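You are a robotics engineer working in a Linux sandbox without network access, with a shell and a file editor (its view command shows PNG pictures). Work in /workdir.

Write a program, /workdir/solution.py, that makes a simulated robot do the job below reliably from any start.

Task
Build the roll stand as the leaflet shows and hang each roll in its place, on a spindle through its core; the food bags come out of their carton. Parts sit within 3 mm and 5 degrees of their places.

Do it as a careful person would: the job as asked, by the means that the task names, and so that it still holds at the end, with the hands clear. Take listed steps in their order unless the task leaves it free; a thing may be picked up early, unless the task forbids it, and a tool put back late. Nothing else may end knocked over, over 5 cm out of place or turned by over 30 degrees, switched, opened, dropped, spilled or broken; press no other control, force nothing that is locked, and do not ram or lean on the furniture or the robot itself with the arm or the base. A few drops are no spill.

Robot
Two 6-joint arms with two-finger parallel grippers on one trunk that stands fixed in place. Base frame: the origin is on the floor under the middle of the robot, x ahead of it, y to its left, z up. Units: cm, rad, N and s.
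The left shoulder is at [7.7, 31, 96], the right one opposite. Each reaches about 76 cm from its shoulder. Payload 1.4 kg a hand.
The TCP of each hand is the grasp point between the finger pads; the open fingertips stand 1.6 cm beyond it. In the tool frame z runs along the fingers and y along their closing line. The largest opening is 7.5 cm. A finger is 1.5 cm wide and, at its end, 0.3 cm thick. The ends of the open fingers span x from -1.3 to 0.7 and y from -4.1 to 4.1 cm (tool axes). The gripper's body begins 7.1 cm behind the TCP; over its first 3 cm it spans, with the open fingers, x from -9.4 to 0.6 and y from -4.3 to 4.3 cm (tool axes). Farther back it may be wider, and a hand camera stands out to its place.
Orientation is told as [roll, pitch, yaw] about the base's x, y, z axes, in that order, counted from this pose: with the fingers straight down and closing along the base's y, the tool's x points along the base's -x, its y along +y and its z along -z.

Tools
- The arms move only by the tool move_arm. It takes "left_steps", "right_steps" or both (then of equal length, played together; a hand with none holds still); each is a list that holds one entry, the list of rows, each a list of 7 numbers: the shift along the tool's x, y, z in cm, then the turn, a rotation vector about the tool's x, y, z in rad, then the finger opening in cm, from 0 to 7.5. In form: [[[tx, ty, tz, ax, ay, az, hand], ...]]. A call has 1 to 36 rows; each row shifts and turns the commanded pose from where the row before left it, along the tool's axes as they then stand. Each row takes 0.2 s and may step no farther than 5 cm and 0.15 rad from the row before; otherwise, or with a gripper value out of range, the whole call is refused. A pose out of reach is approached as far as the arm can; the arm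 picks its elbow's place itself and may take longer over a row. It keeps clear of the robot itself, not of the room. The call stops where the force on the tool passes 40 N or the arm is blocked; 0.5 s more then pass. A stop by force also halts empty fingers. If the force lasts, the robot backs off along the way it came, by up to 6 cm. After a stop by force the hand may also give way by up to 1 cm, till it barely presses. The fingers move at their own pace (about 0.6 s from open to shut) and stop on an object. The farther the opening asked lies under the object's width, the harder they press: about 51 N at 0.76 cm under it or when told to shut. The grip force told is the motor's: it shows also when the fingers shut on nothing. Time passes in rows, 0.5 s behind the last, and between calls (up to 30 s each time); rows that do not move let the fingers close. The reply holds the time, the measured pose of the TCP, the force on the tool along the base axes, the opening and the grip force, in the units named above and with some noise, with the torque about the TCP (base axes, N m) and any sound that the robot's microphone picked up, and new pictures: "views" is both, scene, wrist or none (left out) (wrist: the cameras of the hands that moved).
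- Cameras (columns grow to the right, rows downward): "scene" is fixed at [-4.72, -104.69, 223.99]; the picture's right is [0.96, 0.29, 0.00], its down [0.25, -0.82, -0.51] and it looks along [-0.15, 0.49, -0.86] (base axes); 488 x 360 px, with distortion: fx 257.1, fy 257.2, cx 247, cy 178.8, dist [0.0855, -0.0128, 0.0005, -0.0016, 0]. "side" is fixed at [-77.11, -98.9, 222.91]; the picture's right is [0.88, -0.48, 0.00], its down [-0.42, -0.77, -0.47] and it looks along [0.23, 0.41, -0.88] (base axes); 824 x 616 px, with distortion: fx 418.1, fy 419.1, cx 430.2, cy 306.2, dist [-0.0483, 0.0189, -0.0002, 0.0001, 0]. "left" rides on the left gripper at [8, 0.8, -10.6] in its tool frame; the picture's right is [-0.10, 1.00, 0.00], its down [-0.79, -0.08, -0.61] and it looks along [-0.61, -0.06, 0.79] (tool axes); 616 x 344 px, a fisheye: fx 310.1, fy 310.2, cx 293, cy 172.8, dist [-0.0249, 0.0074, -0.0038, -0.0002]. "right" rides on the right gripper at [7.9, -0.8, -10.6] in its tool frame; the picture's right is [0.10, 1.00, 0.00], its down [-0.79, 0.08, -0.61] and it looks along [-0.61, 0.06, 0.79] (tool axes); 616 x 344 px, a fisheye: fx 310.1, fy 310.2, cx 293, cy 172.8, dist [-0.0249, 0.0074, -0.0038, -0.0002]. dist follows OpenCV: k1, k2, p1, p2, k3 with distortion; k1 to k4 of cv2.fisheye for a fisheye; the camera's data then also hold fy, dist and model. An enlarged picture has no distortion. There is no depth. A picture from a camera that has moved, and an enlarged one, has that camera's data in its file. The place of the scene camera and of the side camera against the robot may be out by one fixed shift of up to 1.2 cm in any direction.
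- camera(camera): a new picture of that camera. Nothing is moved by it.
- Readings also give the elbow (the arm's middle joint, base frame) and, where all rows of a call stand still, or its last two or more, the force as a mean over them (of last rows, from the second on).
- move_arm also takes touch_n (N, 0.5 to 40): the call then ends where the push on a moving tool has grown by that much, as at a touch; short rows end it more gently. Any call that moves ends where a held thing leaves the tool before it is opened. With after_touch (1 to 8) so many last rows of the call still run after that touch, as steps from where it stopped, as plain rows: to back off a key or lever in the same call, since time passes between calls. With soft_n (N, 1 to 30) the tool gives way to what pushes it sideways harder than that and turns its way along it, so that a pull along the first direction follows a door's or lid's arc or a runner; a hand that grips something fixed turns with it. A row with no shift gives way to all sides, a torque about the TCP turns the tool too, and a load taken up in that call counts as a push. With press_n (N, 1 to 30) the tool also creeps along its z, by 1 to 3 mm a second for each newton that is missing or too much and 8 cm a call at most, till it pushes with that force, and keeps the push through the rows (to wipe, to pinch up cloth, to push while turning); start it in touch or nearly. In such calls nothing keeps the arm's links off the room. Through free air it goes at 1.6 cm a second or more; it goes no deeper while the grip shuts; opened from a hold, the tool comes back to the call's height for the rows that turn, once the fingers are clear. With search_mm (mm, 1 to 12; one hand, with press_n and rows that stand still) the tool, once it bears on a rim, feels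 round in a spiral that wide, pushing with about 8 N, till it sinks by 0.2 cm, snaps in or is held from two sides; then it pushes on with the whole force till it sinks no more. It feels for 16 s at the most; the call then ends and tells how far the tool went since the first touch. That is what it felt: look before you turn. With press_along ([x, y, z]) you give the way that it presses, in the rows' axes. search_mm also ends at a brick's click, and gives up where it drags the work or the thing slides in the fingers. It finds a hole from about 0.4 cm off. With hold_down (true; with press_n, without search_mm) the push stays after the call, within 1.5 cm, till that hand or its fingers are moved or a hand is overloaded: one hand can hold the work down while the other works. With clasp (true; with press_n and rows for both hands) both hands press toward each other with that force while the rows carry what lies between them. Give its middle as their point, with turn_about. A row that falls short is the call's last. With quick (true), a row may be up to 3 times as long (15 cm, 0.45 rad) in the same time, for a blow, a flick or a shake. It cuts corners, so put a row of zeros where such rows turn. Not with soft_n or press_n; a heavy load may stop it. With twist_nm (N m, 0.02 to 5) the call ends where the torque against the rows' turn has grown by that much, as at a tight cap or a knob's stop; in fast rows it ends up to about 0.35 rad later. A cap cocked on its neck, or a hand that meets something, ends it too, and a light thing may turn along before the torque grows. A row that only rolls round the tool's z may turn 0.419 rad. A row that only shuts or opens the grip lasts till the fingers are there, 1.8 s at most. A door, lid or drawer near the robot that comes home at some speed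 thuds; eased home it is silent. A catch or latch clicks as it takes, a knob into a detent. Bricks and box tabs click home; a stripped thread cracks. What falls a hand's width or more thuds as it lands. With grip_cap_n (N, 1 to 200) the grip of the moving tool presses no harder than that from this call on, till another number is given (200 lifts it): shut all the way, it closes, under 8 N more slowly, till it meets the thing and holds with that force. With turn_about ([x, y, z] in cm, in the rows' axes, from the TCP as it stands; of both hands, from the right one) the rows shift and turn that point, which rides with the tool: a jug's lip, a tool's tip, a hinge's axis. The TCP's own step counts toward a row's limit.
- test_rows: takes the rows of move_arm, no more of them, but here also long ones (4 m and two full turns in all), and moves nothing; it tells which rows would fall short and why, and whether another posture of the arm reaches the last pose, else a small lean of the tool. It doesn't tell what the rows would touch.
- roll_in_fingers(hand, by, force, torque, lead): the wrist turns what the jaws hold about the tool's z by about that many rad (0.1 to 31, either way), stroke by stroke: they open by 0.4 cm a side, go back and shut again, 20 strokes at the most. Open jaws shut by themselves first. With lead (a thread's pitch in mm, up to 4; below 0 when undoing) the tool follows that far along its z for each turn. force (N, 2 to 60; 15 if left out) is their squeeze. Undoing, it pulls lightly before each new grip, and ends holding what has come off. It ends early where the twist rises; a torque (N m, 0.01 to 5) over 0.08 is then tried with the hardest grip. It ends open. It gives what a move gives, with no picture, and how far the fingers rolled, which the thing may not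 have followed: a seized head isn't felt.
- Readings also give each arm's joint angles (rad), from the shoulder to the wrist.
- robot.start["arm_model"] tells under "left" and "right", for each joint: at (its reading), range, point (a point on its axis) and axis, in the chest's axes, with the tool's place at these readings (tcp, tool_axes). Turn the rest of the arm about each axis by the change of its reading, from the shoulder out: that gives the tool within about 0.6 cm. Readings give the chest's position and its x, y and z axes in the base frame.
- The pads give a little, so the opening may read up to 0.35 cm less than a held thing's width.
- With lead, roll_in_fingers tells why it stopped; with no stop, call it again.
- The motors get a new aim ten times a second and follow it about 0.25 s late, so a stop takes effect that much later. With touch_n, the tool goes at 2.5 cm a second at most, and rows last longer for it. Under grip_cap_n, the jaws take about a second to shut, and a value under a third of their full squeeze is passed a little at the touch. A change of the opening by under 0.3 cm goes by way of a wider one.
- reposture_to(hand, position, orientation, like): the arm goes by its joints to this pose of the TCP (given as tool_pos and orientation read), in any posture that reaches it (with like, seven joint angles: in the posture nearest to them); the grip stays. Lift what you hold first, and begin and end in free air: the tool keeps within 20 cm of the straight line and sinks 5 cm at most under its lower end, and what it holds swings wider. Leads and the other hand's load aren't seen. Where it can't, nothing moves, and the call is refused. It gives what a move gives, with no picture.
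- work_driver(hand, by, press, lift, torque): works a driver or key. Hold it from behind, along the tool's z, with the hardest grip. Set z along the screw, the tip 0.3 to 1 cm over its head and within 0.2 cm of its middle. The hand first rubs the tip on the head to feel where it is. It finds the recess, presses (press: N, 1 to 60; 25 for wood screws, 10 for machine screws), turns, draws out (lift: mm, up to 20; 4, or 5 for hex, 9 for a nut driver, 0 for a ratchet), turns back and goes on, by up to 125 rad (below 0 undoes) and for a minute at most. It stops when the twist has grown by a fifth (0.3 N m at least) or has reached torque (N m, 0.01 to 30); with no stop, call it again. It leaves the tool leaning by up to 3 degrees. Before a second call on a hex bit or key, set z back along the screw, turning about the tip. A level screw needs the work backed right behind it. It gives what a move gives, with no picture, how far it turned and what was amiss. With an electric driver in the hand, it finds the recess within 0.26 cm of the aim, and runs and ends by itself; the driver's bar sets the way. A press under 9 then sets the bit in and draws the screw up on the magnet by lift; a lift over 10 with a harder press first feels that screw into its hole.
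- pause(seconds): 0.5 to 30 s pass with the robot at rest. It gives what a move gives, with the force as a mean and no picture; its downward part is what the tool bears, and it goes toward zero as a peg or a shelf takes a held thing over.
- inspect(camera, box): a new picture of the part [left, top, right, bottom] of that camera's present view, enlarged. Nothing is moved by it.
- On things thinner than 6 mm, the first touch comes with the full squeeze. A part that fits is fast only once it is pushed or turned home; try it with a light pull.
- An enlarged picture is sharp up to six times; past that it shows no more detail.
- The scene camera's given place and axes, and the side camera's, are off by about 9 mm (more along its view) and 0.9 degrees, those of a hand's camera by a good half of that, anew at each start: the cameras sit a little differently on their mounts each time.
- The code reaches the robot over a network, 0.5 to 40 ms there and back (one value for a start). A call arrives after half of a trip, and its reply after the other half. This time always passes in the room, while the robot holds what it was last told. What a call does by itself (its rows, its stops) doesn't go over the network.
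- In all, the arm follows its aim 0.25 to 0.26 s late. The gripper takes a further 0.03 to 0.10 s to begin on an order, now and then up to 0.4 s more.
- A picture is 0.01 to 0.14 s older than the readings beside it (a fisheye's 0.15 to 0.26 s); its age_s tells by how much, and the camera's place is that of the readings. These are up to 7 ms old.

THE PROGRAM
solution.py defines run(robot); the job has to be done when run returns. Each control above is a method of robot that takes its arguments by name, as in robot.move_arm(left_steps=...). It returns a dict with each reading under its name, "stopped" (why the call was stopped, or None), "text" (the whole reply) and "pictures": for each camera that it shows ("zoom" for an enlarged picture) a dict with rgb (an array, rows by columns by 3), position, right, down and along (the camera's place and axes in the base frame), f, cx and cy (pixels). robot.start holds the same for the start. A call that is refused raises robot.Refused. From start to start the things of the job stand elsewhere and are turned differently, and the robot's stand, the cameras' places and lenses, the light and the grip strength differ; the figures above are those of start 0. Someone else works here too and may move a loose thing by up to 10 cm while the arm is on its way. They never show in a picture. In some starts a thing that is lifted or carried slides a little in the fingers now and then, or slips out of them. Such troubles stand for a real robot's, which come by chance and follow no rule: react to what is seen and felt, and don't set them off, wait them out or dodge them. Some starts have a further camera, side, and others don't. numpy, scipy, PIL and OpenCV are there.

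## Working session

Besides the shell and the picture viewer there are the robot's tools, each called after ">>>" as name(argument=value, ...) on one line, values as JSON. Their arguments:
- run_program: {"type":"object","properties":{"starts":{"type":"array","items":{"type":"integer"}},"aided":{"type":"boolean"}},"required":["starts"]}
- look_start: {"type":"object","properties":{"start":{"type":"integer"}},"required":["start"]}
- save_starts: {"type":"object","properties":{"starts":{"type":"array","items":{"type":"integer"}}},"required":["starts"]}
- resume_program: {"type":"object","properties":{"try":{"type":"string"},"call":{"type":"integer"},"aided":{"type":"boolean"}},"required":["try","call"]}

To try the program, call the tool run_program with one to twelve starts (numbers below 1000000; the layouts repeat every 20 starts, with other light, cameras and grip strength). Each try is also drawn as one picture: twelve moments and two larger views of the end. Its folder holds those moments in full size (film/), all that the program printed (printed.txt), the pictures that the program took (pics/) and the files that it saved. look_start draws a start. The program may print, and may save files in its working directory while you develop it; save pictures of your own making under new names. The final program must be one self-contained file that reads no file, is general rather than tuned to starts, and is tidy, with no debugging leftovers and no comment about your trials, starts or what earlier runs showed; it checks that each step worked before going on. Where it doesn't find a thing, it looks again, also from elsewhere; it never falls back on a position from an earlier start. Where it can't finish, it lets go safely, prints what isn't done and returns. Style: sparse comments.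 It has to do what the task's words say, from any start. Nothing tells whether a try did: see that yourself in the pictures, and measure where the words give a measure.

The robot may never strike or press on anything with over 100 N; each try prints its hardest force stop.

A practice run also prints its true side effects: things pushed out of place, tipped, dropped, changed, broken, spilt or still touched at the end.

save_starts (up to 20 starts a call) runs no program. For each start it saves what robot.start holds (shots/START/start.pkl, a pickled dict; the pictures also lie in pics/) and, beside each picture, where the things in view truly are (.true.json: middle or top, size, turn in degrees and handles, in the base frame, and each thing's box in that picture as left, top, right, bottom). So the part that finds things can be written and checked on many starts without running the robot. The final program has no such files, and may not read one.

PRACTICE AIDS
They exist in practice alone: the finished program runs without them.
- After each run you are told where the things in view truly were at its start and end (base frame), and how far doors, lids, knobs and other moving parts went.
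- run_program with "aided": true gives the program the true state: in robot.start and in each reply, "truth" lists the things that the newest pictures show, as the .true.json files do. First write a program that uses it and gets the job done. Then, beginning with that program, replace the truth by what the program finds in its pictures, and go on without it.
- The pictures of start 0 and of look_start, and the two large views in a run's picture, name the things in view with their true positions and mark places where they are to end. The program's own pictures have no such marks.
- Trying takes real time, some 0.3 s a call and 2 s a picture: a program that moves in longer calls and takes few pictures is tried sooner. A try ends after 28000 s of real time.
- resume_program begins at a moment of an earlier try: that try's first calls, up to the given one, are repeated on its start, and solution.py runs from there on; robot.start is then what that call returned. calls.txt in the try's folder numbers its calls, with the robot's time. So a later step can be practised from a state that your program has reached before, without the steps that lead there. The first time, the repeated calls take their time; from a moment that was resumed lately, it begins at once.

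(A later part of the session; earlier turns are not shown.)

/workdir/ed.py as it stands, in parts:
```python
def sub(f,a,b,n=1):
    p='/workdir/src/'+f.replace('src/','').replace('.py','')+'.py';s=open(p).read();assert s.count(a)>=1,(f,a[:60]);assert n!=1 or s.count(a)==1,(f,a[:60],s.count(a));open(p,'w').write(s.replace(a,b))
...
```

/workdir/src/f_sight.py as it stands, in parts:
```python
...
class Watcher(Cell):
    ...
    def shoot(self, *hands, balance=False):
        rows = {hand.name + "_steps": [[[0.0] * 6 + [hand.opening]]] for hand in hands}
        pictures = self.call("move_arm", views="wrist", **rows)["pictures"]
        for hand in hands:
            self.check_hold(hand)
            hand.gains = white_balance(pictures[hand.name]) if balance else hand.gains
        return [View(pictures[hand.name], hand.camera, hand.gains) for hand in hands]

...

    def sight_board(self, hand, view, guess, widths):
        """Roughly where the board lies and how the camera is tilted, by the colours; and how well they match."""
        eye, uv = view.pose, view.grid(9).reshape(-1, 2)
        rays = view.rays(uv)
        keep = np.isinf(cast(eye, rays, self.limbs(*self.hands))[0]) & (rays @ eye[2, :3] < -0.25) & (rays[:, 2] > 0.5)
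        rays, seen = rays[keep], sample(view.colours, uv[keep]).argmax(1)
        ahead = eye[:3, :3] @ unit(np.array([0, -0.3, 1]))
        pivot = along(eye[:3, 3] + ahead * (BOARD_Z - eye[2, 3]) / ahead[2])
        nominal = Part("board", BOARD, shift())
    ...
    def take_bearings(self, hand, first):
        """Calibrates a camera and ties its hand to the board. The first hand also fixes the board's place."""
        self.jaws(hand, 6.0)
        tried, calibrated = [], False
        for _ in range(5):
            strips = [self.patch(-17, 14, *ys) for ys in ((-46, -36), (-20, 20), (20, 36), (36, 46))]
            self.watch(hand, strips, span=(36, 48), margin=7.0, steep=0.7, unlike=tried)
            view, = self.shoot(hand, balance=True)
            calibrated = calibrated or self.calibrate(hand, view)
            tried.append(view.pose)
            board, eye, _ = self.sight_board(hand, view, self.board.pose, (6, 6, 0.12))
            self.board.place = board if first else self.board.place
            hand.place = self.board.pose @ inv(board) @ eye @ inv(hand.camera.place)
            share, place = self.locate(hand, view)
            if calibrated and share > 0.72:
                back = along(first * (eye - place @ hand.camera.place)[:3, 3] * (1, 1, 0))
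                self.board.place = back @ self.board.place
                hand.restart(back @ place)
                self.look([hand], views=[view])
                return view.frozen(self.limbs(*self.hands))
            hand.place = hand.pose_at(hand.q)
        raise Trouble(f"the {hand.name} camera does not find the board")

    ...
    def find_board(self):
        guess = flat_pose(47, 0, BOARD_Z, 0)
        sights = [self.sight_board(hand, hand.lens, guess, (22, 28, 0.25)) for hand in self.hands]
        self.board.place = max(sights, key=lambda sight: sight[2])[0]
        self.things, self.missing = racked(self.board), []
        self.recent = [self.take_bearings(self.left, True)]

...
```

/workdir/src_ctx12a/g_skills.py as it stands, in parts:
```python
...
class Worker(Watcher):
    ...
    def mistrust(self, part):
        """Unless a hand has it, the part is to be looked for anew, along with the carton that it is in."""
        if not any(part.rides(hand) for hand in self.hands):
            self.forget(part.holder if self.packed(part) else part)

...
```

```bash
cd /workdir && cat src/g_skills.py
```

```text
# ---------------------------------------------------------------- handling

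TOUCH = 22
SQUEEZE = {"carton": 14, **dict.fromkeys(ROLLS, 35)}
LEANS = np.arange(-0.2, 0.91, 0.1)
EDGEWAYS = (-np.pi / 2, np.pi / 2)
NO_WAY = -np.inf, None


def grips(xs, zs, leans, spins=0.0, best=(0.0, 0.2), weights=(0.06, 0.6)):
    """Tool poses across a part, in its axes, and what each costs for straying from the best x and lean.

    Both count forward, away from the hand's camera.
    """
    x, z, lean, flip, spin = grid(xs, zs, leans, (0, np.pi), spins)
    poses = turn(X, spin) @ turn(Z, flip) @ shift(x, 0, z) @ turn(Y, -lean) @ FINGERS_DOWN
    cost = weights[0] * abs(x - best[0]) + weights[1] * abs(lean - best[1]) + 0.4 * (z - z.min()) + 0.6 * abs(spin)
    return poses, cost


def usual_grips(part):
    if part.shape is PANEL:
        poses, cost = grips((-10.3, -6.5, -5.6, -4.7, -1.2, 0, 1.2, 4.7, 5.6), 0, LEANS, best=(1.5, 0.3), weights=(0.08, 0.6))
        return shift(z=panel_top(poses[:, 0, 3]) - 2.4) @ poses, cost
    if part.shape is RAIL:
        faces = grips(np.arange(-9, 9.1, 1.5), 2.1, LEANS)
        edges = grips(np.arange(-1.2, 1.3, 0.3), 0.2, (-0.1, 0, 0.1, 0.2), EDGEWAYS, best=(0, 0))
        return np.vstack([faces[0], shift(z=1.6) @ edges[0]]), np.r_[faces[1], edges[1] - 0.8]
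    if part.shape is CARTON:
        return grips(np.arange(-4, 4.1, 1), 3.4, LEANS, best=(-2, 0.2))
    if part.shape is SPINDLE:
        return grips(np.arange(-4, 4.1, 2), (0.4, 1.1, 1.4), LEANS, (-0.4, 0, 0.4))
    return grips(np.arange(-8, 8.1, 1), 0.3, LEANS[:10], (-0.4, 0, 0.4), best=(-3, 0.4), weights=(0.1, 0.8))


def girth(part, grasps):
    """The part's width between the pads."""
    edgeways = (abs(grasps[..., 2, 1]) > 0.7) & (not isinstance(part.shape, Rod))
    return np.where(edgeways, part.shape.high[2], 2 * part.shape.high[1])


def backed(grasps, distance):
    """Grips drawn straight off the part."""
    away = unit(np.cross(grasps[..., :3, 1], X))
    away *= -np.sign((away * grasps[..., :3, 2]).sum(-1, keepdims=True))
    return along(away * np.asarray(distance)[..., None]) @ grasps


def ends_of(part):
    """Points on each end of a part."""
    skin = part.shape.skin
    return [apply(part.pose, skin[side * skin[:, 0] > 0.6 * part.shape.high[0]][::3]) for side in (-1, 1)]


class Worker(Watcher):
    """Picks things up, passes them from hand to hand and puts them down."""

    def __init__(self, robot):
        super().__init__(robot)
        self.spoilt = []

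    def around(self, part):
        return [other for other in self.still() if not other.rides(part)]

    def obstacles(self, part):
        return [other for other in self.around(part) if other.name not in ("board", "table")]

    def packed(self, part):
        return part.holder in self.named("carton")

    def mistrust(self, part):
        """Unless a hand has it, the part is to be looked for anew, along with the carton that it is in."""
        if not any(part.rides(hand) for hand in self.hands):
            self.forget(part.holder if self.packed(part) else part)

    def forward(self, rod):
        """Turns a held rod's axes so that its x points away from the hand's camera and its z toward the hand."""
        tool = inv(rod.place)
        self.reframe(rod, rod.pose @ turn(X, np.arctan2(tool[1, 2], -tool[2, 2])) @ turn(Z, np.pi * (tool[0, 0] > 0)))

    def ease(self, hand, part, places, grasps):
        """How well the hand gets at the part with each grip at each place: 1 is well, 0 is only just."""
        places, grasps = np.broadcast_arrays(places, grasps)
        tools = places @ grasps
        ease = np.minimum(hand.reaches(tools, raised(tools, 8.0), places @ backed(grasps, 5)) / 0.14, 1)
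        k = ease > 0
        if k.any():
            fingers = apply(tools[k], finger_skin(np.minimum(girth(part, grasps[k]) + 0.7, OPEN)))
            ease[k] = np.minimum(ease[k], (clearance(fingers, self.around(part), far=0.5) + 0.15) / 0.6)
            k = ease > 0
        if k.any():
            ease[k] = np.minimum(ease[k], self.gaps(hand, hand.solve(tools[k])[0], BODY_SKIN, self.around(part), 1.8) / 1.8)
        return ease

    def serves(self, hand, goals):
        """Whether the grip on the held part will do at these stages."""
        return all(self.ease(hand, hand.held, stage, inv(hand.held.place)).max() > 0 for stage in goals)

    def rate(self, hand, part, options, stages, enough=1):
        """The merit of each grip, up to 2; at least the best few are worked out. At each stage one pose has to serve."""
        grasps, cost = options
        cost = cost + sum(0.8 * np.exp(-apart(part.pose @ grasps, tool, 5) / 1.5) for tool in self.spoilt)
        room = np.min([np.ones(len(cost))] + [hand.reaches(stage[:, None] @ grasps).max(0) for stage in stages], axis=0)
        hope = np.where(room > 0.04, 2 * np.minimum(room / 0.14, 1) - cost, -np.inf)
        order = np.argsort(-hope)[:np.isfinite(hope).sum()]
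        merit = np.full(len(cost), -np.inf)
        for some in (order[k:k + 30] for k in range(0, len(order), 30)):
            if (merit > hope[some[0]]).sum() >= enough:
                break
            ease = np.minimum(clearance(apply(grasps[some], BODY_SKIN), [Part("", part.shape, shift())], far=1.4) - 0.2, 1)
            for stage in stages:
                k = ease > 0.3
                ease[k] = np.minimum(ease[k], self.ease(hand, part, stage[:, None], grasps[some[k]]).max(0))
            merit[some] = np.where(ease > 0.3, 2 * ease - cost[some], -np.inf)
        return merit

    def choose(self, hand, part, options, stages):
        """The merit of the best grip, and that grip."""
        merit = self.rate(hand, part, options, stages)
        return merit.max(), options[0][merit.argmax()]

    def sight(self, hands, part, by_ends):
        """Tells whether a part shows where it is thought to be. If it seems to have slid or pivoted, that is noted."""
        views, watched = self.shoot(*hands), [part] + [part.holder] * (part.holder in self.things)
        fit = self.recheck(hands, {thing: unsure(thing) for thing in watched}, views)
        ends, share = fit.support([part], across=True) if fit else (0, 0.0)
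        if fit and fit.support([part])[0] < (10 if part.holder.name in ROLLS else 25):
            return False
        if self.packed(part) or (ends >= 5 and share > 0.7):
            return bool(fit)
        place, doubt = part.place, part.doubt
        self.relocate(part, views, 0.16 if fit and ends < 5 else 0.05)
        if apart(place, part.place, 10) > 1.0:
            return False
        part.place, part.doubt = place, doubt
        return bool(fit) and not (by_ends and ends < 5)

    def seek(self, hand, part):
        """Looks at a part with this hand's camera from one place after another, and tells whether it showed."""
        eyes, hands, place = [], [hand] + [self.other(hand)] * part.rides(self.other(hand)), part.place
        while not self.sight(hands, part, len(eyes) > 1):
            eyes.append(hand.camera.pose)
            if len(eyes) > 4:
                part.place = place
                return False
            self.watch(hand, ends_of(part), span=(24, 36), steep=0.25 if len(hands) > 1 else 0.8, unlike=eyes)
        return True

    def opening_for(self, hand, part, grasp):
        """The opening that leaves the fingers as far from the part as from its neighbours."""
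        plays = np.r_[0.7, np.arange(1.0, 3.6, 0.5)]
        openings = np.minimum(girth(part, grasp) + plays, OPEN)
        others = self.around(part) + [p for p in self.limbs(self.other(hand)) if not p.rides(part)]
        return openings[np.argmax(np.minimum(plays / 2, clearance(apply(part.pose @ grasp, finger_skin(openings)), others)))]

    def take(self, hand, part, grasp):
        """Looks at the part from just off it, comes in and shuts the fingers on it."""
        def off(distance):
            return part.pose @ backed(grasp, distance)

        self.jaws(hand, OPEN)
        gaps = np.arange(2.0, 12.0, 0.5)
        free = clearance(apply(off(gaps), finger_skin(OPEN)), self.still()) > 1.3
        gap = gaps[np.argmax(free & (clearance(apply(off(gaps), finger_skin(0.0)), [part]) > 1.3))]
        if not part.rides(self.other(hand)):
            self.make_room(hand, off(np.array([0, gap])), 3.0)
        self.go(hand, off(gap + 1))
        self.settle(hand, off(gap), 0.5)
        expected = part.pose
        if not self.seek(hand, part) or apart(expected, part.pose, 10) > 2.0:
            self.mistrust(part)
            raise Trouble(f"the {part.name} is not where it was")
        if apart(hand.pose, off(gap), 10) > 1.2:
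            self.go(hand, off(gap))
            self.look([hand], {part: 4 * SEEN})
        opening, width = self.opening_for(hand, part, grasp), girth(part, grasp)
        self.spoilt.append(off(0))
        self.jaws(hand, opening)
        self.settle(hand, off(gap - 0.8), 0.25)
        if self.slide(hand, off(0.15), touch_n=TOUCH):
            self.slide(hand, off(gap))
            self.mistrust(part)
            raise Trouble(f"the fingers met something on their way to the {part.name}")
        self.settle(hand, off(0), 0.2, 5, way=(off(0) - off(1))[:3, 3], goes=2)
        self.jaws(hand, 0, grip_cap_n=SQUEEZE.get(part.name, 200))
        if abs(hand.width + 0.1 - width) > 0.3 + 0.06 * width:
            self.jaws(hand, opening)
            self.slide(hand, off(gap))
            self.mistrust(part)
            raise Trouble(f"the fingers did not close on the {part.name}")
        self.spoilt.pop()
        grasp = nudge(grasp, offset(grasp, inv(part.pose) @ hand.pose) * (1, 0, 1, 0, 1, 0))
        part.home = part.place if part.home is None else part.home
        part.holder, part.place, part.doubt = hand, inv(grasp), SEEN
        hand.held, hand.girth, self.recent = part, width, []

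    def lift(self, hand):
        """Raises the held part till it is free."""
        part, heights = hand.held, np.arange(2.5, 9.0, 0.5)
        free = clearance(apply(raised(part.pose, heights), part.shape.skin), self.still()) > 1.5
        if self.slide(hand, raised(hand.pose, heights[np.argmax(free)] + 0.5), touch_n=30):
            raise Trouble(f"the {part.name} is caught")

    def let_go(self, hand, holder):
        """Opens the fingers and draws them off the part, which stays with this holder."""
        part, hand.held, self.recent = hand.held, None, []
        grasp = inv(part.pose) @ hand.pose
        self.relax(hand)
        part.put(part.pose, holder)
        self.jaws(hand, self.opening_for(hand, part, grasp), grip_cap_n=200)
        poses = part.pose @ backed(grasp, np.arange(1.5, 9.0, 0.5))
        gaps = clearance(apply(poses, finger_skin(0.0)), self.still() + self.limbs(self.other(hand)), far=1.5)
        if self.slide(hand, poses[np.argmax(np.where(hand.reaches(poses) > -0.02, gaps, -9))], touch_n=TOUCH):
            raise Trouble(f"the {hand.name} hand is caught at the {part.name}")

    def carrying(self, hand, pose):
        """The tool pose that brings the held part to this pose."""
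        return pose @ inv(hand.held.pose) @ hand.pose

    def put_down(self, hand, places):
        """Sets the held part down at the first handy one of these places. If it has pivoted, that rights it."""
        part = hand.held
        pivots = np.radians([0, -12, 12, -24, 24, -36, 36, -48, 48])
        skins = apply(self.board.pose @ raised(places, 0.6), part.shape.skin)
        merit = 4 * clearance(skins, [thing for thing in self.things if not thing.rides(hand)], far=0.5)
        merit -= np.linspace(0, 0.6, len(places))
        ease = self.ease(hand, part, self.board.pose @ places[:, None], inv(turn(Y, pivots) @ part.place))
        k, n = np.unravel_index(np.argmax(ease + merit[:, None] - 1.5 * abs(pivots)), ease.shape)
        pose, pivot = self.board.pose @ places[k], turn(Y, pivots[n])
        self.go(hand, raised(pose @ inv(pivot @ part.place), 3.5 + 22 * abs(np.sin(pivots[n]))))
        self.look([hand], {part: 0.25 * unsure(part)})
        part.place = pivot @ part.place
        self.slide(hand, self.carrying(hand, raised(pose, 1.5)), pace=0.8, free=not n)
        if not n:
            self.settle(hand, self.carrying(hand, raised(pose, 1.0)), 0.25)
        self.slide(hand, self.carrying(hand, raised(pose, -0.1)), free=False, touch_n=TOUCH)
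        self.let_go(hand, self.board)
        part.place, part.doubt = places[k], unsure(part)
        if isinstance(part.shape, Rod):
            self.reframe(part, unspun(part.pose))

    def put_back(self, hand):
        """Sets the held part down in a rack or a cradle, or else on a free spot. The carton goes where it stood."""
        part = hand.held
        if part.shape is CARTON:
            return self.put_down(hand, part.home[None])
        x, flip = grid((0, -3, 3), (0, np.pi))
        places = (rests(part)[:, None] @ shift(x) @ turn(Z, flip)).reshape(-1, 4, 4)
        if isinstance(part.shape, Rod):
            self.forward(part)
            x, y, yaw = RANDOM.uniform((-6, -56, -np.pi), (24, 52, np.pi), (3000, 3)).T
            spots = flat_pose(x, y, ground(x, y) + part.shape.radius, yaw)
            skins = apply(self.board.pose @ spots, part.shape.skin)
            free = (clearance(skins, self.obstacles(part), far=2.5) > 2) & (clearance(skins, [self.board], far=1) > -0.2)
            places = (np.vstack([places, spots[free][:30]])[:, None] @ turn(X, np.linspace(-0.8, 0.8, 5))).reshape(-1, 4, 4)
        return self.put_down(hand, places)

    def meeting(self, first, second, merit):
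        """A level frame in the air in which two hands can work together and which of their ways suits it, or None.

        Each of first and second is a hand with its tool poses in the frame's axes: a row of them for each way.
        """
        count = 40000
        x, y, z, yaw, spin = RANDOM.uniform((26, -22, 86, -np.pi, -1.5), (54, 24, 108, np.pi, 1.5), (count, 5)).T
        frames, way = flat_pose(x, y, z, yaw) @ turn(X, spin), RANDOM.integers(len(merit), size=count)
        k, room, toil = np.arange(count), np.full(count, 0.25), 0.05 * z + 0.15 * self.overhang(frames)
        for hand, poses in (first, second):
            for step in range(poses.shape[1]):
                tools = frames[k] @ poses[way[k], step]
                q, left = hand.solve(tools)
                room[k] = np.minimum(room[k], left)
                travel = np.linalg.norm((q - hand.q) * JOINT_LEVERS, axis=1)
                toil[k] += (0.003 * travel + 0.5 * tools[:, 2, 2] + 0.1 * self.overhang(tools)) / poses.shape[1]
                k = k[room[k] > 0.08]
        (hand, poses), (other, others) = first, second
        for i in k[np.argsort(toil[k] - merit[way[k]] - 5 * room[k])][:600]:
            ghost = hand.ghost(frames[i] @ poses[way[i], 0])
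            q, others_q = hand.solve(frames[i] @ poses[way[i]])[0], other.solve(frames[i] @ others[way[i]])[0]
            if (self.gaps(other, others_q, BODY_SKIN, ghost, 2.0).min() > 1.8 and all(
                    self.gaps(*arm, parts=self.still(), far=4.5).min() > 4 for arm in ((hand, q), (other, others_q)))):
                return frames[i], way[i]
        return None

    def plan_hand_over(self, giver, gives, takes):
        """From rated grips of both hands, the best way to pass a part: its merit, the two grips and the meeting pose."""
        pairs = np.column_stack(grid(*(np.flatnonzero(np.isfinite(merit)) for _, merit in (gives, takes))))
        if not len(pairs):
            return None
        i, j = RANDOM.permutation(pairs)[:1500].T
        gripper = [Part("", p.shape, shift(y=side * 1.5)) for p, side in zip(giver.body, (-1, 1, 0, 0))]
        skin = np.vstack([finger_skin(OPEN), BODY_SKIN])[::2]
        gap = clearance(apply(inv(gives[0][i]) @ takes[0][j], skin), gripper, far=3.0)
        merit = np.where(gap > 1.5, 0.5 * (gives[1][i] - 2) + takes[1][j] + 0.4 * (gap - 3), -np.inf)
        k = np.argsort(-merit)[:min(np.isfinite(merit).sum(), 200)]
        gives, takes = gives[0][i[k]], takes[0][j[k]]
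        found = len(k) and self.meeting((giver, backed(gives[:, None], (0, 4))),
                                        (self.other(giver), backed(takes[:, None], (0, 7))), merit[k])
        return (merit[k[found[1]]] - 0.4, gives[found[1]], takes[found[1]], found[0]) if found else None

    def plan_passing(self, first, part, takes, and_back):
        """The merit and the steps of passing a part on from this hand, and perhaps back, into one of these rated grips."""
        options, second, last = usual_grips(part), self.other(first), []
        if second.held or first.held not in (part, None):
            return NO_WAY
        if and_back:
            way = self.plan_hand_over(second, (options[0], self.rate(second, part, options, [], np.inf)), takes)
            if not way:
                return NO_WAY
            takes, last = (way[1][None], np.array(way[:1])), [(first, *way[2:])]
        if first.held:
            gives = inv(part.place)[None], np.full(1, 2.0)
        else:
            gives = options[0], self.rate(first, part, options, [part.pose[None]], np.inf)
        way = self.plan_hand_over(first, gives, takes)
        return (way[0], [(first, way[1], None)] * (not first.held) + [(second, *way[2:])] + last) if way else NO_WAY

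    def plan(self, part, options, goals, takers):
        """The best way to get a part into one of these hands with a grip that serves at the goals: merit and steps."""
        if part.holder in takers and self.serves(part.holder, goals):
            return 2.0, []
        ways = [NO_WAY]
        for hand in takers:
            if not hand.held and part.holder not in self.hands:
                merit, grasp = self.choose(hand, part, options, [part.pose[None], *goals])
                ways.append((merit, [(hand, grasp, None)]))
        if best_of(ways)[0] < 0.2:
            takes = {hand: (options[0], self.rate(hand, part, options, goals, np.inf)) for hand in takers}
            ways += [self.plan_passing(self.other(hand), part, takes[hand], False) for hand in takers]
            for k, hand in enumerate(takers * 8):
                if best_of(ways)[0] < -0.6 - 0.08 * k and (part.shape is not PANEL or part.holder is hand):
                    ways.append(self.plan_passing(hand, part, takes[hand], True))
        return best_of(ways) if np.isfinite(best_of(ways)[0]) else NO_WAY

    def fetch(self, part, steps):
        """Each step is a hand, its grip, and where the other hand is to offer the part if that has it."""
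        if steps is None:
            self.mistrust(part)
            raise Trouble(f"no hand can bring the {part.name} to its place")
        for hand, grasp, pose in steps:
            giver = self.other(hand)
            if pose is None:
                self.take(hand, part, grasp)
                self.lift(hand)
            else:
                self.go(giver, self.carrying(giver, pose))
                self.take(hand, part, grasp)
                self.let_go(giver, hand)
        return part.holder
```

```bash
cd /workdir && cat > e.py <<'E'
from ed import *
f='src/f_sight.py'
sub(f,'''        sights = [self.sight_board(hand, hand.lens, guess, (22, 28, 0.25)) for hand in self.hands]
''','''        sights = [self.sight_board(view, guess, (22, 28, 0.25)) for view in self.shoot(*self.hands)]
''')
sub(f,'def sight_board(self, hand, view, guess, widths):','def sight_board(self, view, guess, widths):')
sub(f,'self.sight_board(hand, view, self.board.pose, (6, 6, 0.12))','self.sight_board(view, self.board.pose, (6, 6, 0.12))')
f='src/g_skills.py'
sub(f,'''        self.spoilt = []
''','''        self.spoilt, self.least_ease = [], 0.3
''')
sub(f,'''        hope = np.where(room > 0.04, 2 * np.minimum(room / 0.14, 1) - cost, -np.inf)
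''','''        hope = np.where(room / 0.14 > self.least_ease, 2 * np.minimum(room / 0.14, 1) - cost, -np.inf)
''')
sub(f,'''                k = ease > 0.3
''','''                k = ease > self.least_ease
''')
sub(f,'np.where(ease > 0.3, 2 * ease - cost[some], -np.inf)','np.where(ease > self.least_ease, 2 * ease - cost[some], -np.inf)')
sub(f,'''        if steps is None:
            self.mistrust(part)
''','''        if steps is None:
            self.least_ease *= 0.65
            self.mistrust(part)
''')
E
python3 e.py; cat src/h_job.py src/i_rolls.py
```

```text
# ---------------------------------------------------------------- the stand

class Slot:
    """A place in the stand, with the poses in the base's axes in which a part fills it, and the parts now in it."""

    def __init__(self, label, name, places):
        self.label, self.name, self.places = label, name, places
        self.parts, self.redone = {}, 0


class Seat(Slot):
    """The part's ends, at the lever from its middle, meet the joint at the entry's height; it is clear at the depth."""

    def __init__(self, label, name, places, lever, entry, depth):
        super().__init__(label, name, places)
        self.lever, self.entry, self.depth = lever, entry, depth

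    def tilted(self, first, second, x=0.0, first_y=0.0, second_y=0.0):
        """Poses beside the seated one, from the heights and sideways shifts of the part's -x end and +x end."""
        return (shift(x, (first_y + second_y) / 2, (first + second) / 2)
                @ turn(Z, (second_y - first_y) / (2 * self.lever)) @ turn(Y, (first - second) / (2 * self.lever)))

    def way_in(self):
        """One end feels its way in with a sideways sweep, then the other."""
        t = np.linspace(0, 1, 121)
        first = self.entry + np.interp(t, (0, 0.15, 0.5, 0.7), (0.45, -0.4, -0.55, -0.7))
        second = self.entry + np.interp(t, (0, 0.15, 0.5, 0.7, 1), (1.5, 0.65, 0.5, -0.4, -0.6))
        early, late = (np.interp(t, (a, a + 0.05, a + 0.15, a + 0.35), (0, 1, 1, 0)) for a in (0.13, 0.65))
        sweep = 0.4 * np.sin(2 * np.pi * t / 0.15)
        if self.name == "panel":
            x = np.interp(t, (0.4, 0.55, 1), (0.45, -0.15, 0))
        else:
            x = 0.35 * (early + 0.5 * late) * np.sin(2 * np.pi * t / 0.1)
        return self.tilted(first, second, x, early * sweep, (early + late) * sweep)


ACROSS = turn(Z, [np.pi / 2, -np.pi / 2])
IN_PLACE = spread(0.35, 0.15, 0.25, 0.4, 0.8, 0.7)


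def misfit(part, place):
    """How far a part of the stand is from its place, along itself or at its ends across; 1 is what is allowed."""
    ends = apply(inv(place) @ part.place, [(-GROOVE_Y, 0, 0), (GROOVE_Y, 0, 0)])
    lengthwise, across = {"panel": (0.35, 0.4), "rail": (0.35, 0.4), "spindle": (0.19, 0.55)}.get(part.name, (0.19, 0.8))
    return max(abs(ends[:, 0].mean()) / lengthwise, abs(ends[:, 1:]).max() / across)


class Builder(Worker):
    """Puts the stand together."""

    def __init__(self, robot):
        super().__init__(robot)
        self.grooves = [Seat(f"{side} panel", "panel", shift(0, [y], FLOOR), 14, 1.0, 1.0)
                        for side, y in (("right", -GROOVE_Y), ("left", GROOVE_Y))]
        self.notches = [Seat(f"{end} rail", "rail", shift(x, 0, FLOOR + z - NOTCH) @ ACROSS, GROOVE_Y, NOTCH, 3.4)
                        for end, x, z in zip(("rear", "front"), (RAIL_X, -RAIL_X), RAIL_SEATS[::-1])]
        self.slots, self.base = self.grooves + self.notches, None

    def slot_of(self, part):
        return next((slot for slot in self.slots if part in slot.parts), None)

    def vacate(self, slot):
        if slot:
            for part in slot.parts:
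                part.doubt = unsure(part)
            slot.parts = {}

    def forget(self, part):
        self.vacate(self.slot_of(part))
        super().forget(part)

    def take(self, hand, part, grasp):
        super().take(hand, part, grasp)
        self.vacate(self.slot_of(part))

    def shift_view(self, hand, slot, eyes):
        """Takes a camera to where it sees the nearer end of a slot's last part from a new side."""
        eyes.append(hand.camera.pose)
        part = list(slot.parts)[-1]
        ends = sorted(ends_of(part), key=lambda end: np.linalg.norm(end[0] - hand.shoulder()))
        self.watch(hand, ends[:1], span=(20, 30), steep=0.7, across=part.pose[:3, 0], unlike=eyes)

    def audit(self, slot, hands, leeway=1.0):
        """Looks whether a slot's parts sit in their places. If they do not, the slot is to be filled anew."""
        doubts, eyes, shown = {**dict.fromkeys(slot.parts, IN_PLACE), self.base: NUDGED}, [], False
        for hand in hands + hands[:1] + [None]:
            if self.examine(hands, doubts):
                shown, worst = True, max(misfit(*item) for item in slot.parts.items())
                if worst < leeway + 0.15 * slot.redone:
                    for part, place in slot.parts.items():
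                        part.place = place @ shift(offset(place, part.place)[0] * (part.shape is not RAIL))
                        part.doubt = None
                    return
            if hand:
                self.shift_view(hand, slot, eyes)
        slot.redone += 1
        for part in list(slot.parts) * (not shown):
            self.forget(part)
        self.vacate(slot)
        raise Trouble(f"the {slot.label} does not sit in its place")

    def align(self, hand, place, within, doubts):
        """Holds the part at this pose in the base's axes, as both cameras see it."""
        part = hand.held
        for _ in range(3):
            self.settle(hand, self.carrying(hand, self.base.pose @ place), within, 14)
            if not self.examine([hand, self.other(hand)], doubts):
                raise Trouble(f"the {part.name} does not show over its place")
            if apart(part.pose, self.base.pose @ place, 14) < 2 * within:
                return

    def insert(self, hand, seat):
        part, observer, way = hand.held, self.other(hand), seat.way_in()
        place = seat.places[self.ease(hand, part, self.base.pose @ seat.places, inv(part.place)).argmax()]
        self.go(hand, self.carrying(hand, self.base.pose @ raised(place, seat.depth + 3)))
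        x, z = grid((10.5, 12, 13.5), (-1, 1, 3))
        mouth = np.c_[x, 0 * x, z + seat.entry]
        self.watch(observer, [apply(self.base.pose @ place, mouth * (side, 1, 1) + (0, y, 0))
                              for side in (-1, 1) for y in (-0.6, 0.6)], span=(22, 36), steep=0.35,
                   avoid=hand.ghost(self.carrying(hand, self.base.pose @ place)))
        doubts = {part: unsure(part), self.base: NUDGED}
        for aside in (0, 0.1, -0.1, 0.25, -0.25):
            aim = place @ shift(y=aside)
            self.align(hand, raised(aim @ way[0], seat.depth - seat.entry + 1.5), 0.5, doubts)
            self.align(hand, raised(aim @ way[0], seat.depth - seat.entry), 0.2, {part: 0.25 * doubts[part], self.base: 4 * SEEN})
            if self.enter(hand, seat, aim, doubts):
                self.let_go(hand, self.base)
                part.place, seat.parts = place, {part: place}
                return self.audit(seat, [observer, hand])
            self.slide(hand, raised(hand.pose, seat.depth + 1))
        raise Trouble(f"the {seat.label} does not go in")

    def enter(self, hand, seat, place, doubts):
        """Works the held part into its seat, and tells whether it is home."""
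        part, hands = hand.held, [hand, self.other(hand)]

        def height():
            self.recheck(hands, doubts)
            miss = offset(self.base.pose @ place, part.pose)
            return miss[2] + seat.lever * abs(miss[4]) if np.hypot(*miss[:2]) < 0.7 else np.inf

        self.slide(hand, *self.carrying(hand, self.base.pose @ place @ seat.way_in()), pace=0.22, free=False)
        if height() > seat.entry - 0.15:
            return False
        for push in (0.5, 1.2):
            t = np.linspace(0, 1, 25)
            z = np.interp(t, (0, 0.7), (seat.entry - 0.6, -push))
            way = seat.tilted(z, z, 0, *[0.15 * np.sin(4 * np.pi * t)] * 2)
            self.slide(hand, *self.carrying(hand, self.base.pose @ place @ way), pace=0.3, free=False)
            if height() < 0.35:
                return True
        return False

    def fill(self, seat, relay=None):
        """Fills a seat. If no hand gets a part there, the relay seat is filled and the other hand takes it from there."""
        parts, ways = [part for part in self.named(seat.name) if self.slot_of(part) in (None, relay)], []
        if not parts:
            raise Trouble(f"the {seat.label} is missing")
        for part in [part for part in parts if part.holder in self.hands] or sorted(parts, key=lambda p: bool(self.slot_of(p))):
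            ways.append((*self.plan(part, usual_grips(part), [self.base.pose @ seat.places], self.hands), part))
            if ways[-1][0] > 1.2:
                break
        merit, steps, part = best_of(ways)
        if relay and not relay.parts and merit < 0.5:
            return self.fill(relay)
        self.insert(self.fetch(part, steps), seat)


# ---------------------------------------------------------------- the rolls

SPINS = np.linspace(-1, 1, 21)
IN_CARTON = shift(-5.7, 0, 2.25)
HALF_OUT, DRAWN = shift(-9.8, 0, 2.25), shift(CARTON.low[0] - ROLL_HALF - 1.0, 0, 2.45)
SPINDLE_GRIPS = grips((-12.3, -6.1), (0.4, 1.1, 1.4), LEANS[3:], (-0.6, -0.3, 0, 0.3, 0.6), best=(-12.3, 0.6), weights=(0.08, 1.5))
END_GRIP = grips(-12.3, 0.4, 0.7)[0][0]
SECOND_XS = (-6.5, -6, -5.5, -5, -4.5, -4)
IN_CORE = spread(0.6, 0.12, 0.06, 0, 0.1, 0.5)


class Berth(Slot):
    """Where a roll hangs on its spindle."""

    def __init__(self, name, x, seat):
        super().__init__(f"{name} roll", name, shift(x, 0, FLOOR + seat + SPINDLE_R - CORE_PLAY) @ ACROSS)
        self.depth = panel_top(x + 1) - seat

    def spun(self):
        """The hanging roll's poses, turned about its axis."""
        return (self.places[:, None] @ turn(X, SPINS)).reshape(-1, 4, 4)


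def draw_grips(place, xs):
    """Grips on a roll at this place in the carton that keep the fingers off the carton's mouth."""
    grasps, cost = grips(xs, 0.4, LEANS, best=(xs[-1], 0.45))
    keep = clearance(apply(place @ grasps, finger_skin(4.0)), [Part("carton", CARTON, shift())]) > 1.1
    return grasps[keep], cost[keep]


class Hanger(Builder):
    """Threads the rolls on their spindles and hangs them."""

    def __init__(self, robot):
        super().__init__(robot)
        self.berths = [Berth(*item) for item in zip(ROLLS, SPINDLE_X[::-1], SPINDLE_SEATS[::-1])]
        self.slots, self.carton = self.slots + self.berths, None

    def vacate(self, slot):
        if slot in self.berths and slot.parts:
            roll, spindle = slot.parts
            spindle.put(spindle.pose, roll)
        super().vacate(slot)

    def rest(self, spindle, roll):
        """Lets the spindle lie on the bottom of the core. Returns how far it is off the roll's middle."""
        x = (inv(roll.pose) @ spindle.pose)[0, 3]
        spindle.put(unspun(roll.pose) @ shift(x, 0, -CORE_PLAY), roll)
        return x

    def show(self, hand, near):
        """Goes to a pose near this one at which each camera sees the other hand's load well."""
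        other = self.other(hand)
        poses = along(RANDOM.uniform(-13, 13, (900, 3))) @ near
        q, room = hand.solve(poses)
        merit = -0.02 * apart(near, poses) - 0.1 * self.overhang(poses @ hand.held.place)
        for viewer, viewer_at, holder, holder_at in ((hand, poses, other, other.pose), (other, other.pose, hand, poses)):
            p = apply(inv(viewer_at @ viewer.camera.place) @ holder_at @ holder.held.place, holder.held.shape.skin[::5])
            free = in_sight(viewer.camera.pose, p.reshape(-1, 3), self.limbs(viewer)).reshape(p.shape[:2])
            merit += np.log((viewer.lens.shows(p, 10) * free * np.minimum(1, 20 / np.linalg.norm(p, axis=2))).mean(1) + 0.03)
        order = np.argsort(-merit + 99 * (room < 0.05))[:80]
        self.go(hand, poses[order[np.argmax(self.gaps(hand, q[order]) > 3)]])

    def review(self, *parts):
        """Searches for parts that may have pivoted in the fingers."""
        views = self.look(self.hands).views
        for part in parts:
            self.relocate(part, views, 0.03)

    def line_up(self, roll, grasp, start):
        """Holds the roll where the left hand, with this grip, can run a spindle into it from this far off.

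        Returns the spindle's axes in the roll's, and how near to the middle the hands let it get.
        """
        axes, xs = turn(Z, np.pi) @ turn(X, np.linspace(-1.75, 1.75, 11)), np.arange(0, -8.5, -0.1)
        tools = (roll.pose @ axes[:, None] @ shift(xs) @ grasp).reshape(-1, 4, 4)
        fingers = finger_skin(4 * SPINDLE_R)
        free = clearance(apply(tools, fingers), [roll], far=1.0) > 0.2
        free &= clearance(apply(tools, np.vstack([fingers, PALM.skin])), self.right.body, far=2.5) > 2.1
        free = free.reshape(len(axes), -1)
        axes, stops = axes[free.any(1)], xs[free[free.any(1)].argmax(1)]
        axes, stops = np.tile(axes, (3, 1, 1)), np.maximum(np.r_[stops, stops - 0.4, stops - 2], xs[-1])
        ways = axes[:, None] @ shift(np.linspace(-start - 2, stops, 4).T) @ grasp
        holds = np.tile(inv(roll.place), (len(ways), 1, 1, 1))
        found = len(ways) and self.meeting((self.right, holds), (self.left, ways), 0.8 * stops)
        if not found:
            raise Trouble(f"the hands find no place to thread the {roll.name} roll")
        pose, way = found
        if self.left.held:
            self.go(self.left, pose @ ways[way, 0])
        self.go(self.right, self.carrying(self.right, pose))
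        return axes[way], stops[way]

    def run_in(self, roll, spindle, axis, stop):
        """Pushes the held spindle along the core up to the stop, and leaves it there."""
        hand = self.left
        end, rested = raised(roll.pose @ axis @ shift(stop), -0.2), self.right.pose
        while apart(spindle.pose, end, 0) > 1.5:
            share = min(1.0, 9.0 / apart(spindle.pose, end, 0))
            target = self.carrying(hand, nudge(end, (1 - share) * offset(end, spindle.pose) * np.eye(6)[0]))
            self.slide(hand, target, pace=0.9, free=False)
            if apart(hand.pose, target, 10) > 1.8 or apart(self.right.pose, rested, 10) > 1.4:
                self.slide(hand, self.carrying(hand, roll.pose @ axis @ shift(-27)), pace=1.0, free=False)
                self.show(hand, self.carrying(hand, roll.pose @ axis @ shift(-18)))
                self.review(roll, spindle)
                raise Trouble(f"the spindle does not run into the {roll.name} roll")
        self.slide(hand, self.carrying(hand, end), pace=0.4, free=False)
        self.let_go(hand, roll)
        spindle.doubt = IN_CORE
        return self.rest(spindle, roll)

    def aim(self, roll, spindle, place):
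        """Brings the held spindle to this place before the core. Tells whether its tip shows in line with that."""
        self.go(self.left, self.carrying(self.left, roll.pose @ place))
        for _ in range(3):
            self.settle(self.left, self.carrying(self.left, roll.pose @ place), 0.25, 22)
            if not self.examine(self.hands, {roll: 0.25 * unsure(roll), spindle: 0.5 * unsure(spindle)}):
                return False
            if np.hypot(*apply(inv(roll.pose) @ spindle.pose, [SPINDLE_HALF, 0, 0])[1:]) < 0.35:
                break
        return True

    def thread(self, roll, spindle):
        start = ROLL_HALF + SPINDLE_HALF + 3.0
        self.forward(roll)
        self.forward(spindle)
        axis, stop = self.line_up(roll, inv(spindle.place), start)
        for attempt in range(4):
            self.show(self.left, self.carrying(self.left, roll.pose @ axis @ shift(8 - start)))
            fit = self.recheck(self.hands, {roll: unsure(roll), spindle: unsure(spindle)})
            if not fit:
                self.review(roll, spindle)
            elif (attempt > 1 or fit.support([spindle])[0] > 45) and self.aim(roll, spindle, axis @ shift(-start)):
                return self.run_in(roll, spindle, axis, stop)
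        raise Trouble(f"the {roll.name} roll or its spindle has shifted in the fingers")

    def centre(self, roll, spindle):
        """Takes the spindle by the end that stands out, with a slimmer grip, and pushes it on."""
        axis, stop = self.line_up(roll, END_GRIP, abs(self.rest(spindle, roll)) + 3)
        x = self.rest(spindle, roll)
        spindle.put(along(-CORE_PLAY * Z) @ roll.pose @ shift(x) @ axis, roll)
        self.take(self.left, spindle, END_GRIP)
        return self.run_in(roll, spindle, axis, stop)

    def hang(self, hand, berth):
        roll, observer = hand.held, self.other(hand)
        spindle, = self.contents(roll)
        ease = self.ease(hand, roll, self.base.pose @ berth.spun(), inv(roll.place))
        side, spin = divmod(np.argmax(2 * ease - 0.5 * np.tile(abs(SPINS), 2)), len(SPINS))
        place, clear, eyes = berth.places[side], 2 * CORE_PLAY + berth.depth, []
        self.reframe(roll, roll.pose @ turn(X, -SPINS[spin]))

        def at(x, z):
            return self.carrying(hand, self.base.pose @ place @ shift(x, 0, z))

        def observe():
            spots = [grid((6, 10, 12, 13), (-1, 1), (2.3, 4)), grid((10.5, 12.2, 13), (-0.6, 0.6), 1.0)]
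            self.watch(observer, [apply(self.base.pose @ place, np.column_stack(spot)) for spot in spots], span=(18, 28),
                       steep=0.6, across=self.base.pose[:3, 1], unlike=eyes,
                       avoid=hand.ghost(at(0, 0)) + [Part("", roll.shape, place, self.base)])
            eyes.append(observer.camera.pose)

        self.go(hand, at(0, clear + 2.5))
        observe()
        self.rest(spindle, roll)
        doubts = {roll: unsure(roll), spindle: IN_CORE, self.base: NUDGED}
        self.align(hand, raised(place, clear + 1.2), 0.4, doubts)
        for attempt in range(6):
            if attempt == 3:
                observe()
            off = self.rest(spindle, roll)
            x = np.clip(-off, -0.45, 0.45)
            if offset(self.base.pose @ place, roll.pose)[2] > clear:
                self.settle(hand, at(x, clear + 0.6), 0.15, way=-0.5 * Z)
            else:
                self.settle(hand, at(x, 2 * CORE_PLAY + 0.7), 0.1, 3, way=-0.4 * Z)
            self.slide(hand, at(x, CORE_PLAY), pace=0.5, free=False)
            off += offset(self.base.pose @ place, roll.pose)[0]
            spindle.put(self.base.pose @ place @ shift(off, 0, CORE_PLAY), self.base)
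            for again in (True, True, False):
                fit = self.examine([hand, observer], {roll: 0.3 * unsure(roll), spindle: IN_PLACE, self.base: 4 * SEEN})
                gauged = fit and fit.doubt(spindle)[0, 0] < 0.1 ** 2
                if gauged or not again:
                    break
                observe()
            ends = apply(inv(self.base.pose @ place) @ spindle.pose, [(-GROOVE_Y, 0, 0), (GROOVE_Y, 0, 0)]) - (0, 0, CORE_PLAY)
            seated = fit and np.abs(ends[:, 1:]).max() < 0.55
            if seated and (not gauged or abs(ends[:, 0].mean()) < 0.11 + 0.02 * attempt):
                break
            if seated:
                self.slide(hand, at(np.clip(ends[:, 0].mean(), -0.45, 0.45), CORE_PLAY), pace=0.4, free=False)
            self.rest(spindle, roll)
            self.slide(hand, raised(hand.pose, CORE_PLAY + 0.9 if seated else clear + 0.5), pace=0.6, free=False)
            if not seated:
                self.align(hand, raised(place, clear + 1.2), 0.3, doubts)
        else:
            self.slide(hand, raised(hand.pose, clear + 1))
            raise Trouble(f"the spindle of the {berth.label} does not settle in its slots")
        for attempt in range(4):
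            self.settle(hand, at(0, 0.3), 0.07, 2, way=-0.4 * Z)
            self.examine([hand, observer], {roll: 0.1 * unsure(roll), self.base: 2 * SEEN})
            if abs(offset(self.base.pose @ place, roll.pose)[0]) < 0.08 + 0.02 * attempt:
                break
        self.let_go(hand, self.base)
        roll.place = place @ shift(offset(place, roll.place)[0])
        berth.parts = {roll: place, spindle: raised(place, CORE_PLAY)}
        self.audit(berth, [observer, hand])

    def in_carton(self, part):
        """Whether a part reaches into the carton."""
        return (self.carton in self.things and part.name == "white"
                and clearance(apply(part.pose, part.shape.skin)[None], [self.carton])[0] < -0.4)

    def stow(self, roll):
        roll.holder, roll.place = self.carton, shift(apply(inv(self.carton.pose), roll.pose[:3, 3])[0], *IN_CARTON[1:3, 3])

    def strokes(self, roll, goals):
        """The merit and the grip of each stroke that draws the roll out: by its end at first, then near its middle."""
        if self.way_out(self.carton.pose[None])[0] < 0.4:
            return [NO_WAY]
        here, half_out, drawn = (self.carton.pose @ place[None] for place in (roll.place, HALF_OUT, DRAWN))
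        if roll.place[0, 3] < HALF_OUT[0, 3] + 0.6:
            return [self.choose(self.right, roll, draw_grips(roll.place, SECOND_XS), [here, drawn, *goals])]
        return [self.choose(self.right, roll, draw_grips(roll.place, (-9, -8.5)), [here, half_out]),
                self.choose(self.right, roll, draw_grips(HALF_OUT, SECOND_XS), [half_out, drawn, *goals])]

    def way_out(self, poses):
        """With the carton at each of these poses, how far the roll stays from other things as it comes out."""
        skin = apply(np.array([DRAWN, raised(DRAWN, 4)]), ROLLS["white"].skin).reshape(-1, 3)
        return clearance(apply(poses, skin), self.obstacles(self.carton), far=1.5)

    def carton_place(self, roll, goals):
        """A free place near by at which the roll can be drawn out."""
        carton = self.carton
        x, y, yaw = RANDOM.uniform((-6, -42, -0.8), (9, -24, 2.0), (4000, 3)).T
        here, places = carton.place, flat_pose(x, y, 0, yaw)
        places = places[clearance(apply(self.board.pose @ places, carton.shape.skin), self.obstacles(carton), far=1.0) > 0.9]
        places = places[self.way_out(self.board.pose @ places) > 0.8]
        feet = apply(places, box(CARTON.low[0], CARTON.high[0], -2.7, 2.7, 0, 0))
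        places = places[(ground(feet[..., 0] - 0.5, feet[..., 1] - 0.5) == 0).all(1)]
        ease = self.ease(self.right, roll, (self.board.pose @ places @ DRAWN)[:, None], draw_grips(HALF_OUT, [-5.5])[0][::3]).max(1)
        ways = [NO_WAY]
        toil = 0.02 * apart(here, places, 10) + 0.1 * self.overhang(self.board.pose @ places @ DRAWN)
        for k in np.argsort(toil - 1.2 * ease)[:60:3]:
            place = places[k]
            carton.place = place
            merit = min(merit for merit, _ in self.strokes(roll, goals))
            carton.place = here
            ways.append((min(merit, self.carton_grip(place)[0]) - toil[k], place))
        return best_of(ways)[1]

    def carton_grip(self, place):
        stages = [self.carton.pose[None], (self.board.pose @ place)[None]]
        return self.choose(self.right, self.carton, usual_grips(self.carton), stages)

    def move_carton(self, place):
        merit, grasp = NO_WAY if place is None else self.carton_grip(place)
        if np.isinf(merit):
            raise Trouble("the carton cannot be moved")
        self.take(self.right, self.carton, grasp)
        self.lift(self.right)
        self.put_down(self.right, place[None])

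    def unpack(self, roll, goals):
        """Draws the roll out of its carton, which is first set where there is room for that."""
        hand, carton = self.right, self.carton
        if min(merit for merit, _ in self.strokes(roll, goals)) < 0.5:
            self.move_carton(self.carton_place(roll, goals))
        for _ in range(3):
            (merit, grasp), *more = self.strokes(roll, goals)
            if np.isinf(merit):
                break
            self.take(hand, roll, grasp)
            start, end = hand.pose, carton.pose @ (raised(HALF_OUT, 0.15) @ shift(-0.2) if more else DRAWN)
            self.watch(self.left, ends_of(carton), span=(26, 45), avoid=hand.ghost(self.carrying(hand, end)))
            self.slide(hand, raised(start, 0.15), self.carrying(hand, end), pace=0.8)
            if not self.recheck(self.hands, {carton: FOUND}) or apart(roll.pose, end, 5) > 1.5:
                self.slide(hand, raised(start, 0.15), pace=0.8)
                self.let_go(hand, carton)
                self.forget(carton)
                raise Trouble("the food bags do not come out of their carton")
            if not more:
                return self.lift(hand)
            self.let_go(hand, carton)
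            self.stow(roll)
        raise Trouble("the food bags cannot be reached in their carton")

    def load(self, berth):
        """Brings a roll and a spindle together and hangs them."""
        if not self.named(berth.name):
            raise Trouble(f"the {berth.label} is missing")
        (roll,), goals = self.named(berth.name), [self.base.pose @ berth.spun()]
        if self.right.held is roll and not self.serves(self.right, goals):
            self.put_back(self.right)
        if self.packed(roll):
            self.unpack(roll, goals)
        errands = [(roll, self.plan(roll, usual_grips(roll), goals, [self.right])[1])]
        if not self.contents(roll):
            free = [spindle for spindle in self.named("spindle") if spindle.holder in self.hands] or [
                spindle for spindle in self.named("spindle") if spindle.holder in (self.board, self.base) and not self.slot_of(spindle)]
            if not free:
                raise Trouble("a spindle is missing")
            _, steps, spindle = best_of([(*self.plan(spindle, SPINDLE_GRIPS, [], [self.left]), spindle) for spindle in free])
            errands.append((spindle, steps))
        for part, steps in sorted(errands, key=lambda errand: -len(errand[1] or ())):
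            self.fetch(part, steps)
        if not self.contents(roll):
            self.thread(roll, self.left.held)
        spindle, = self.contents(roll)
        self.forward(roll)
        if self.rest(spindle, roll) > 0.9:
            self.centre(roll, spindle)
        self.hang(self.right, berth)
```

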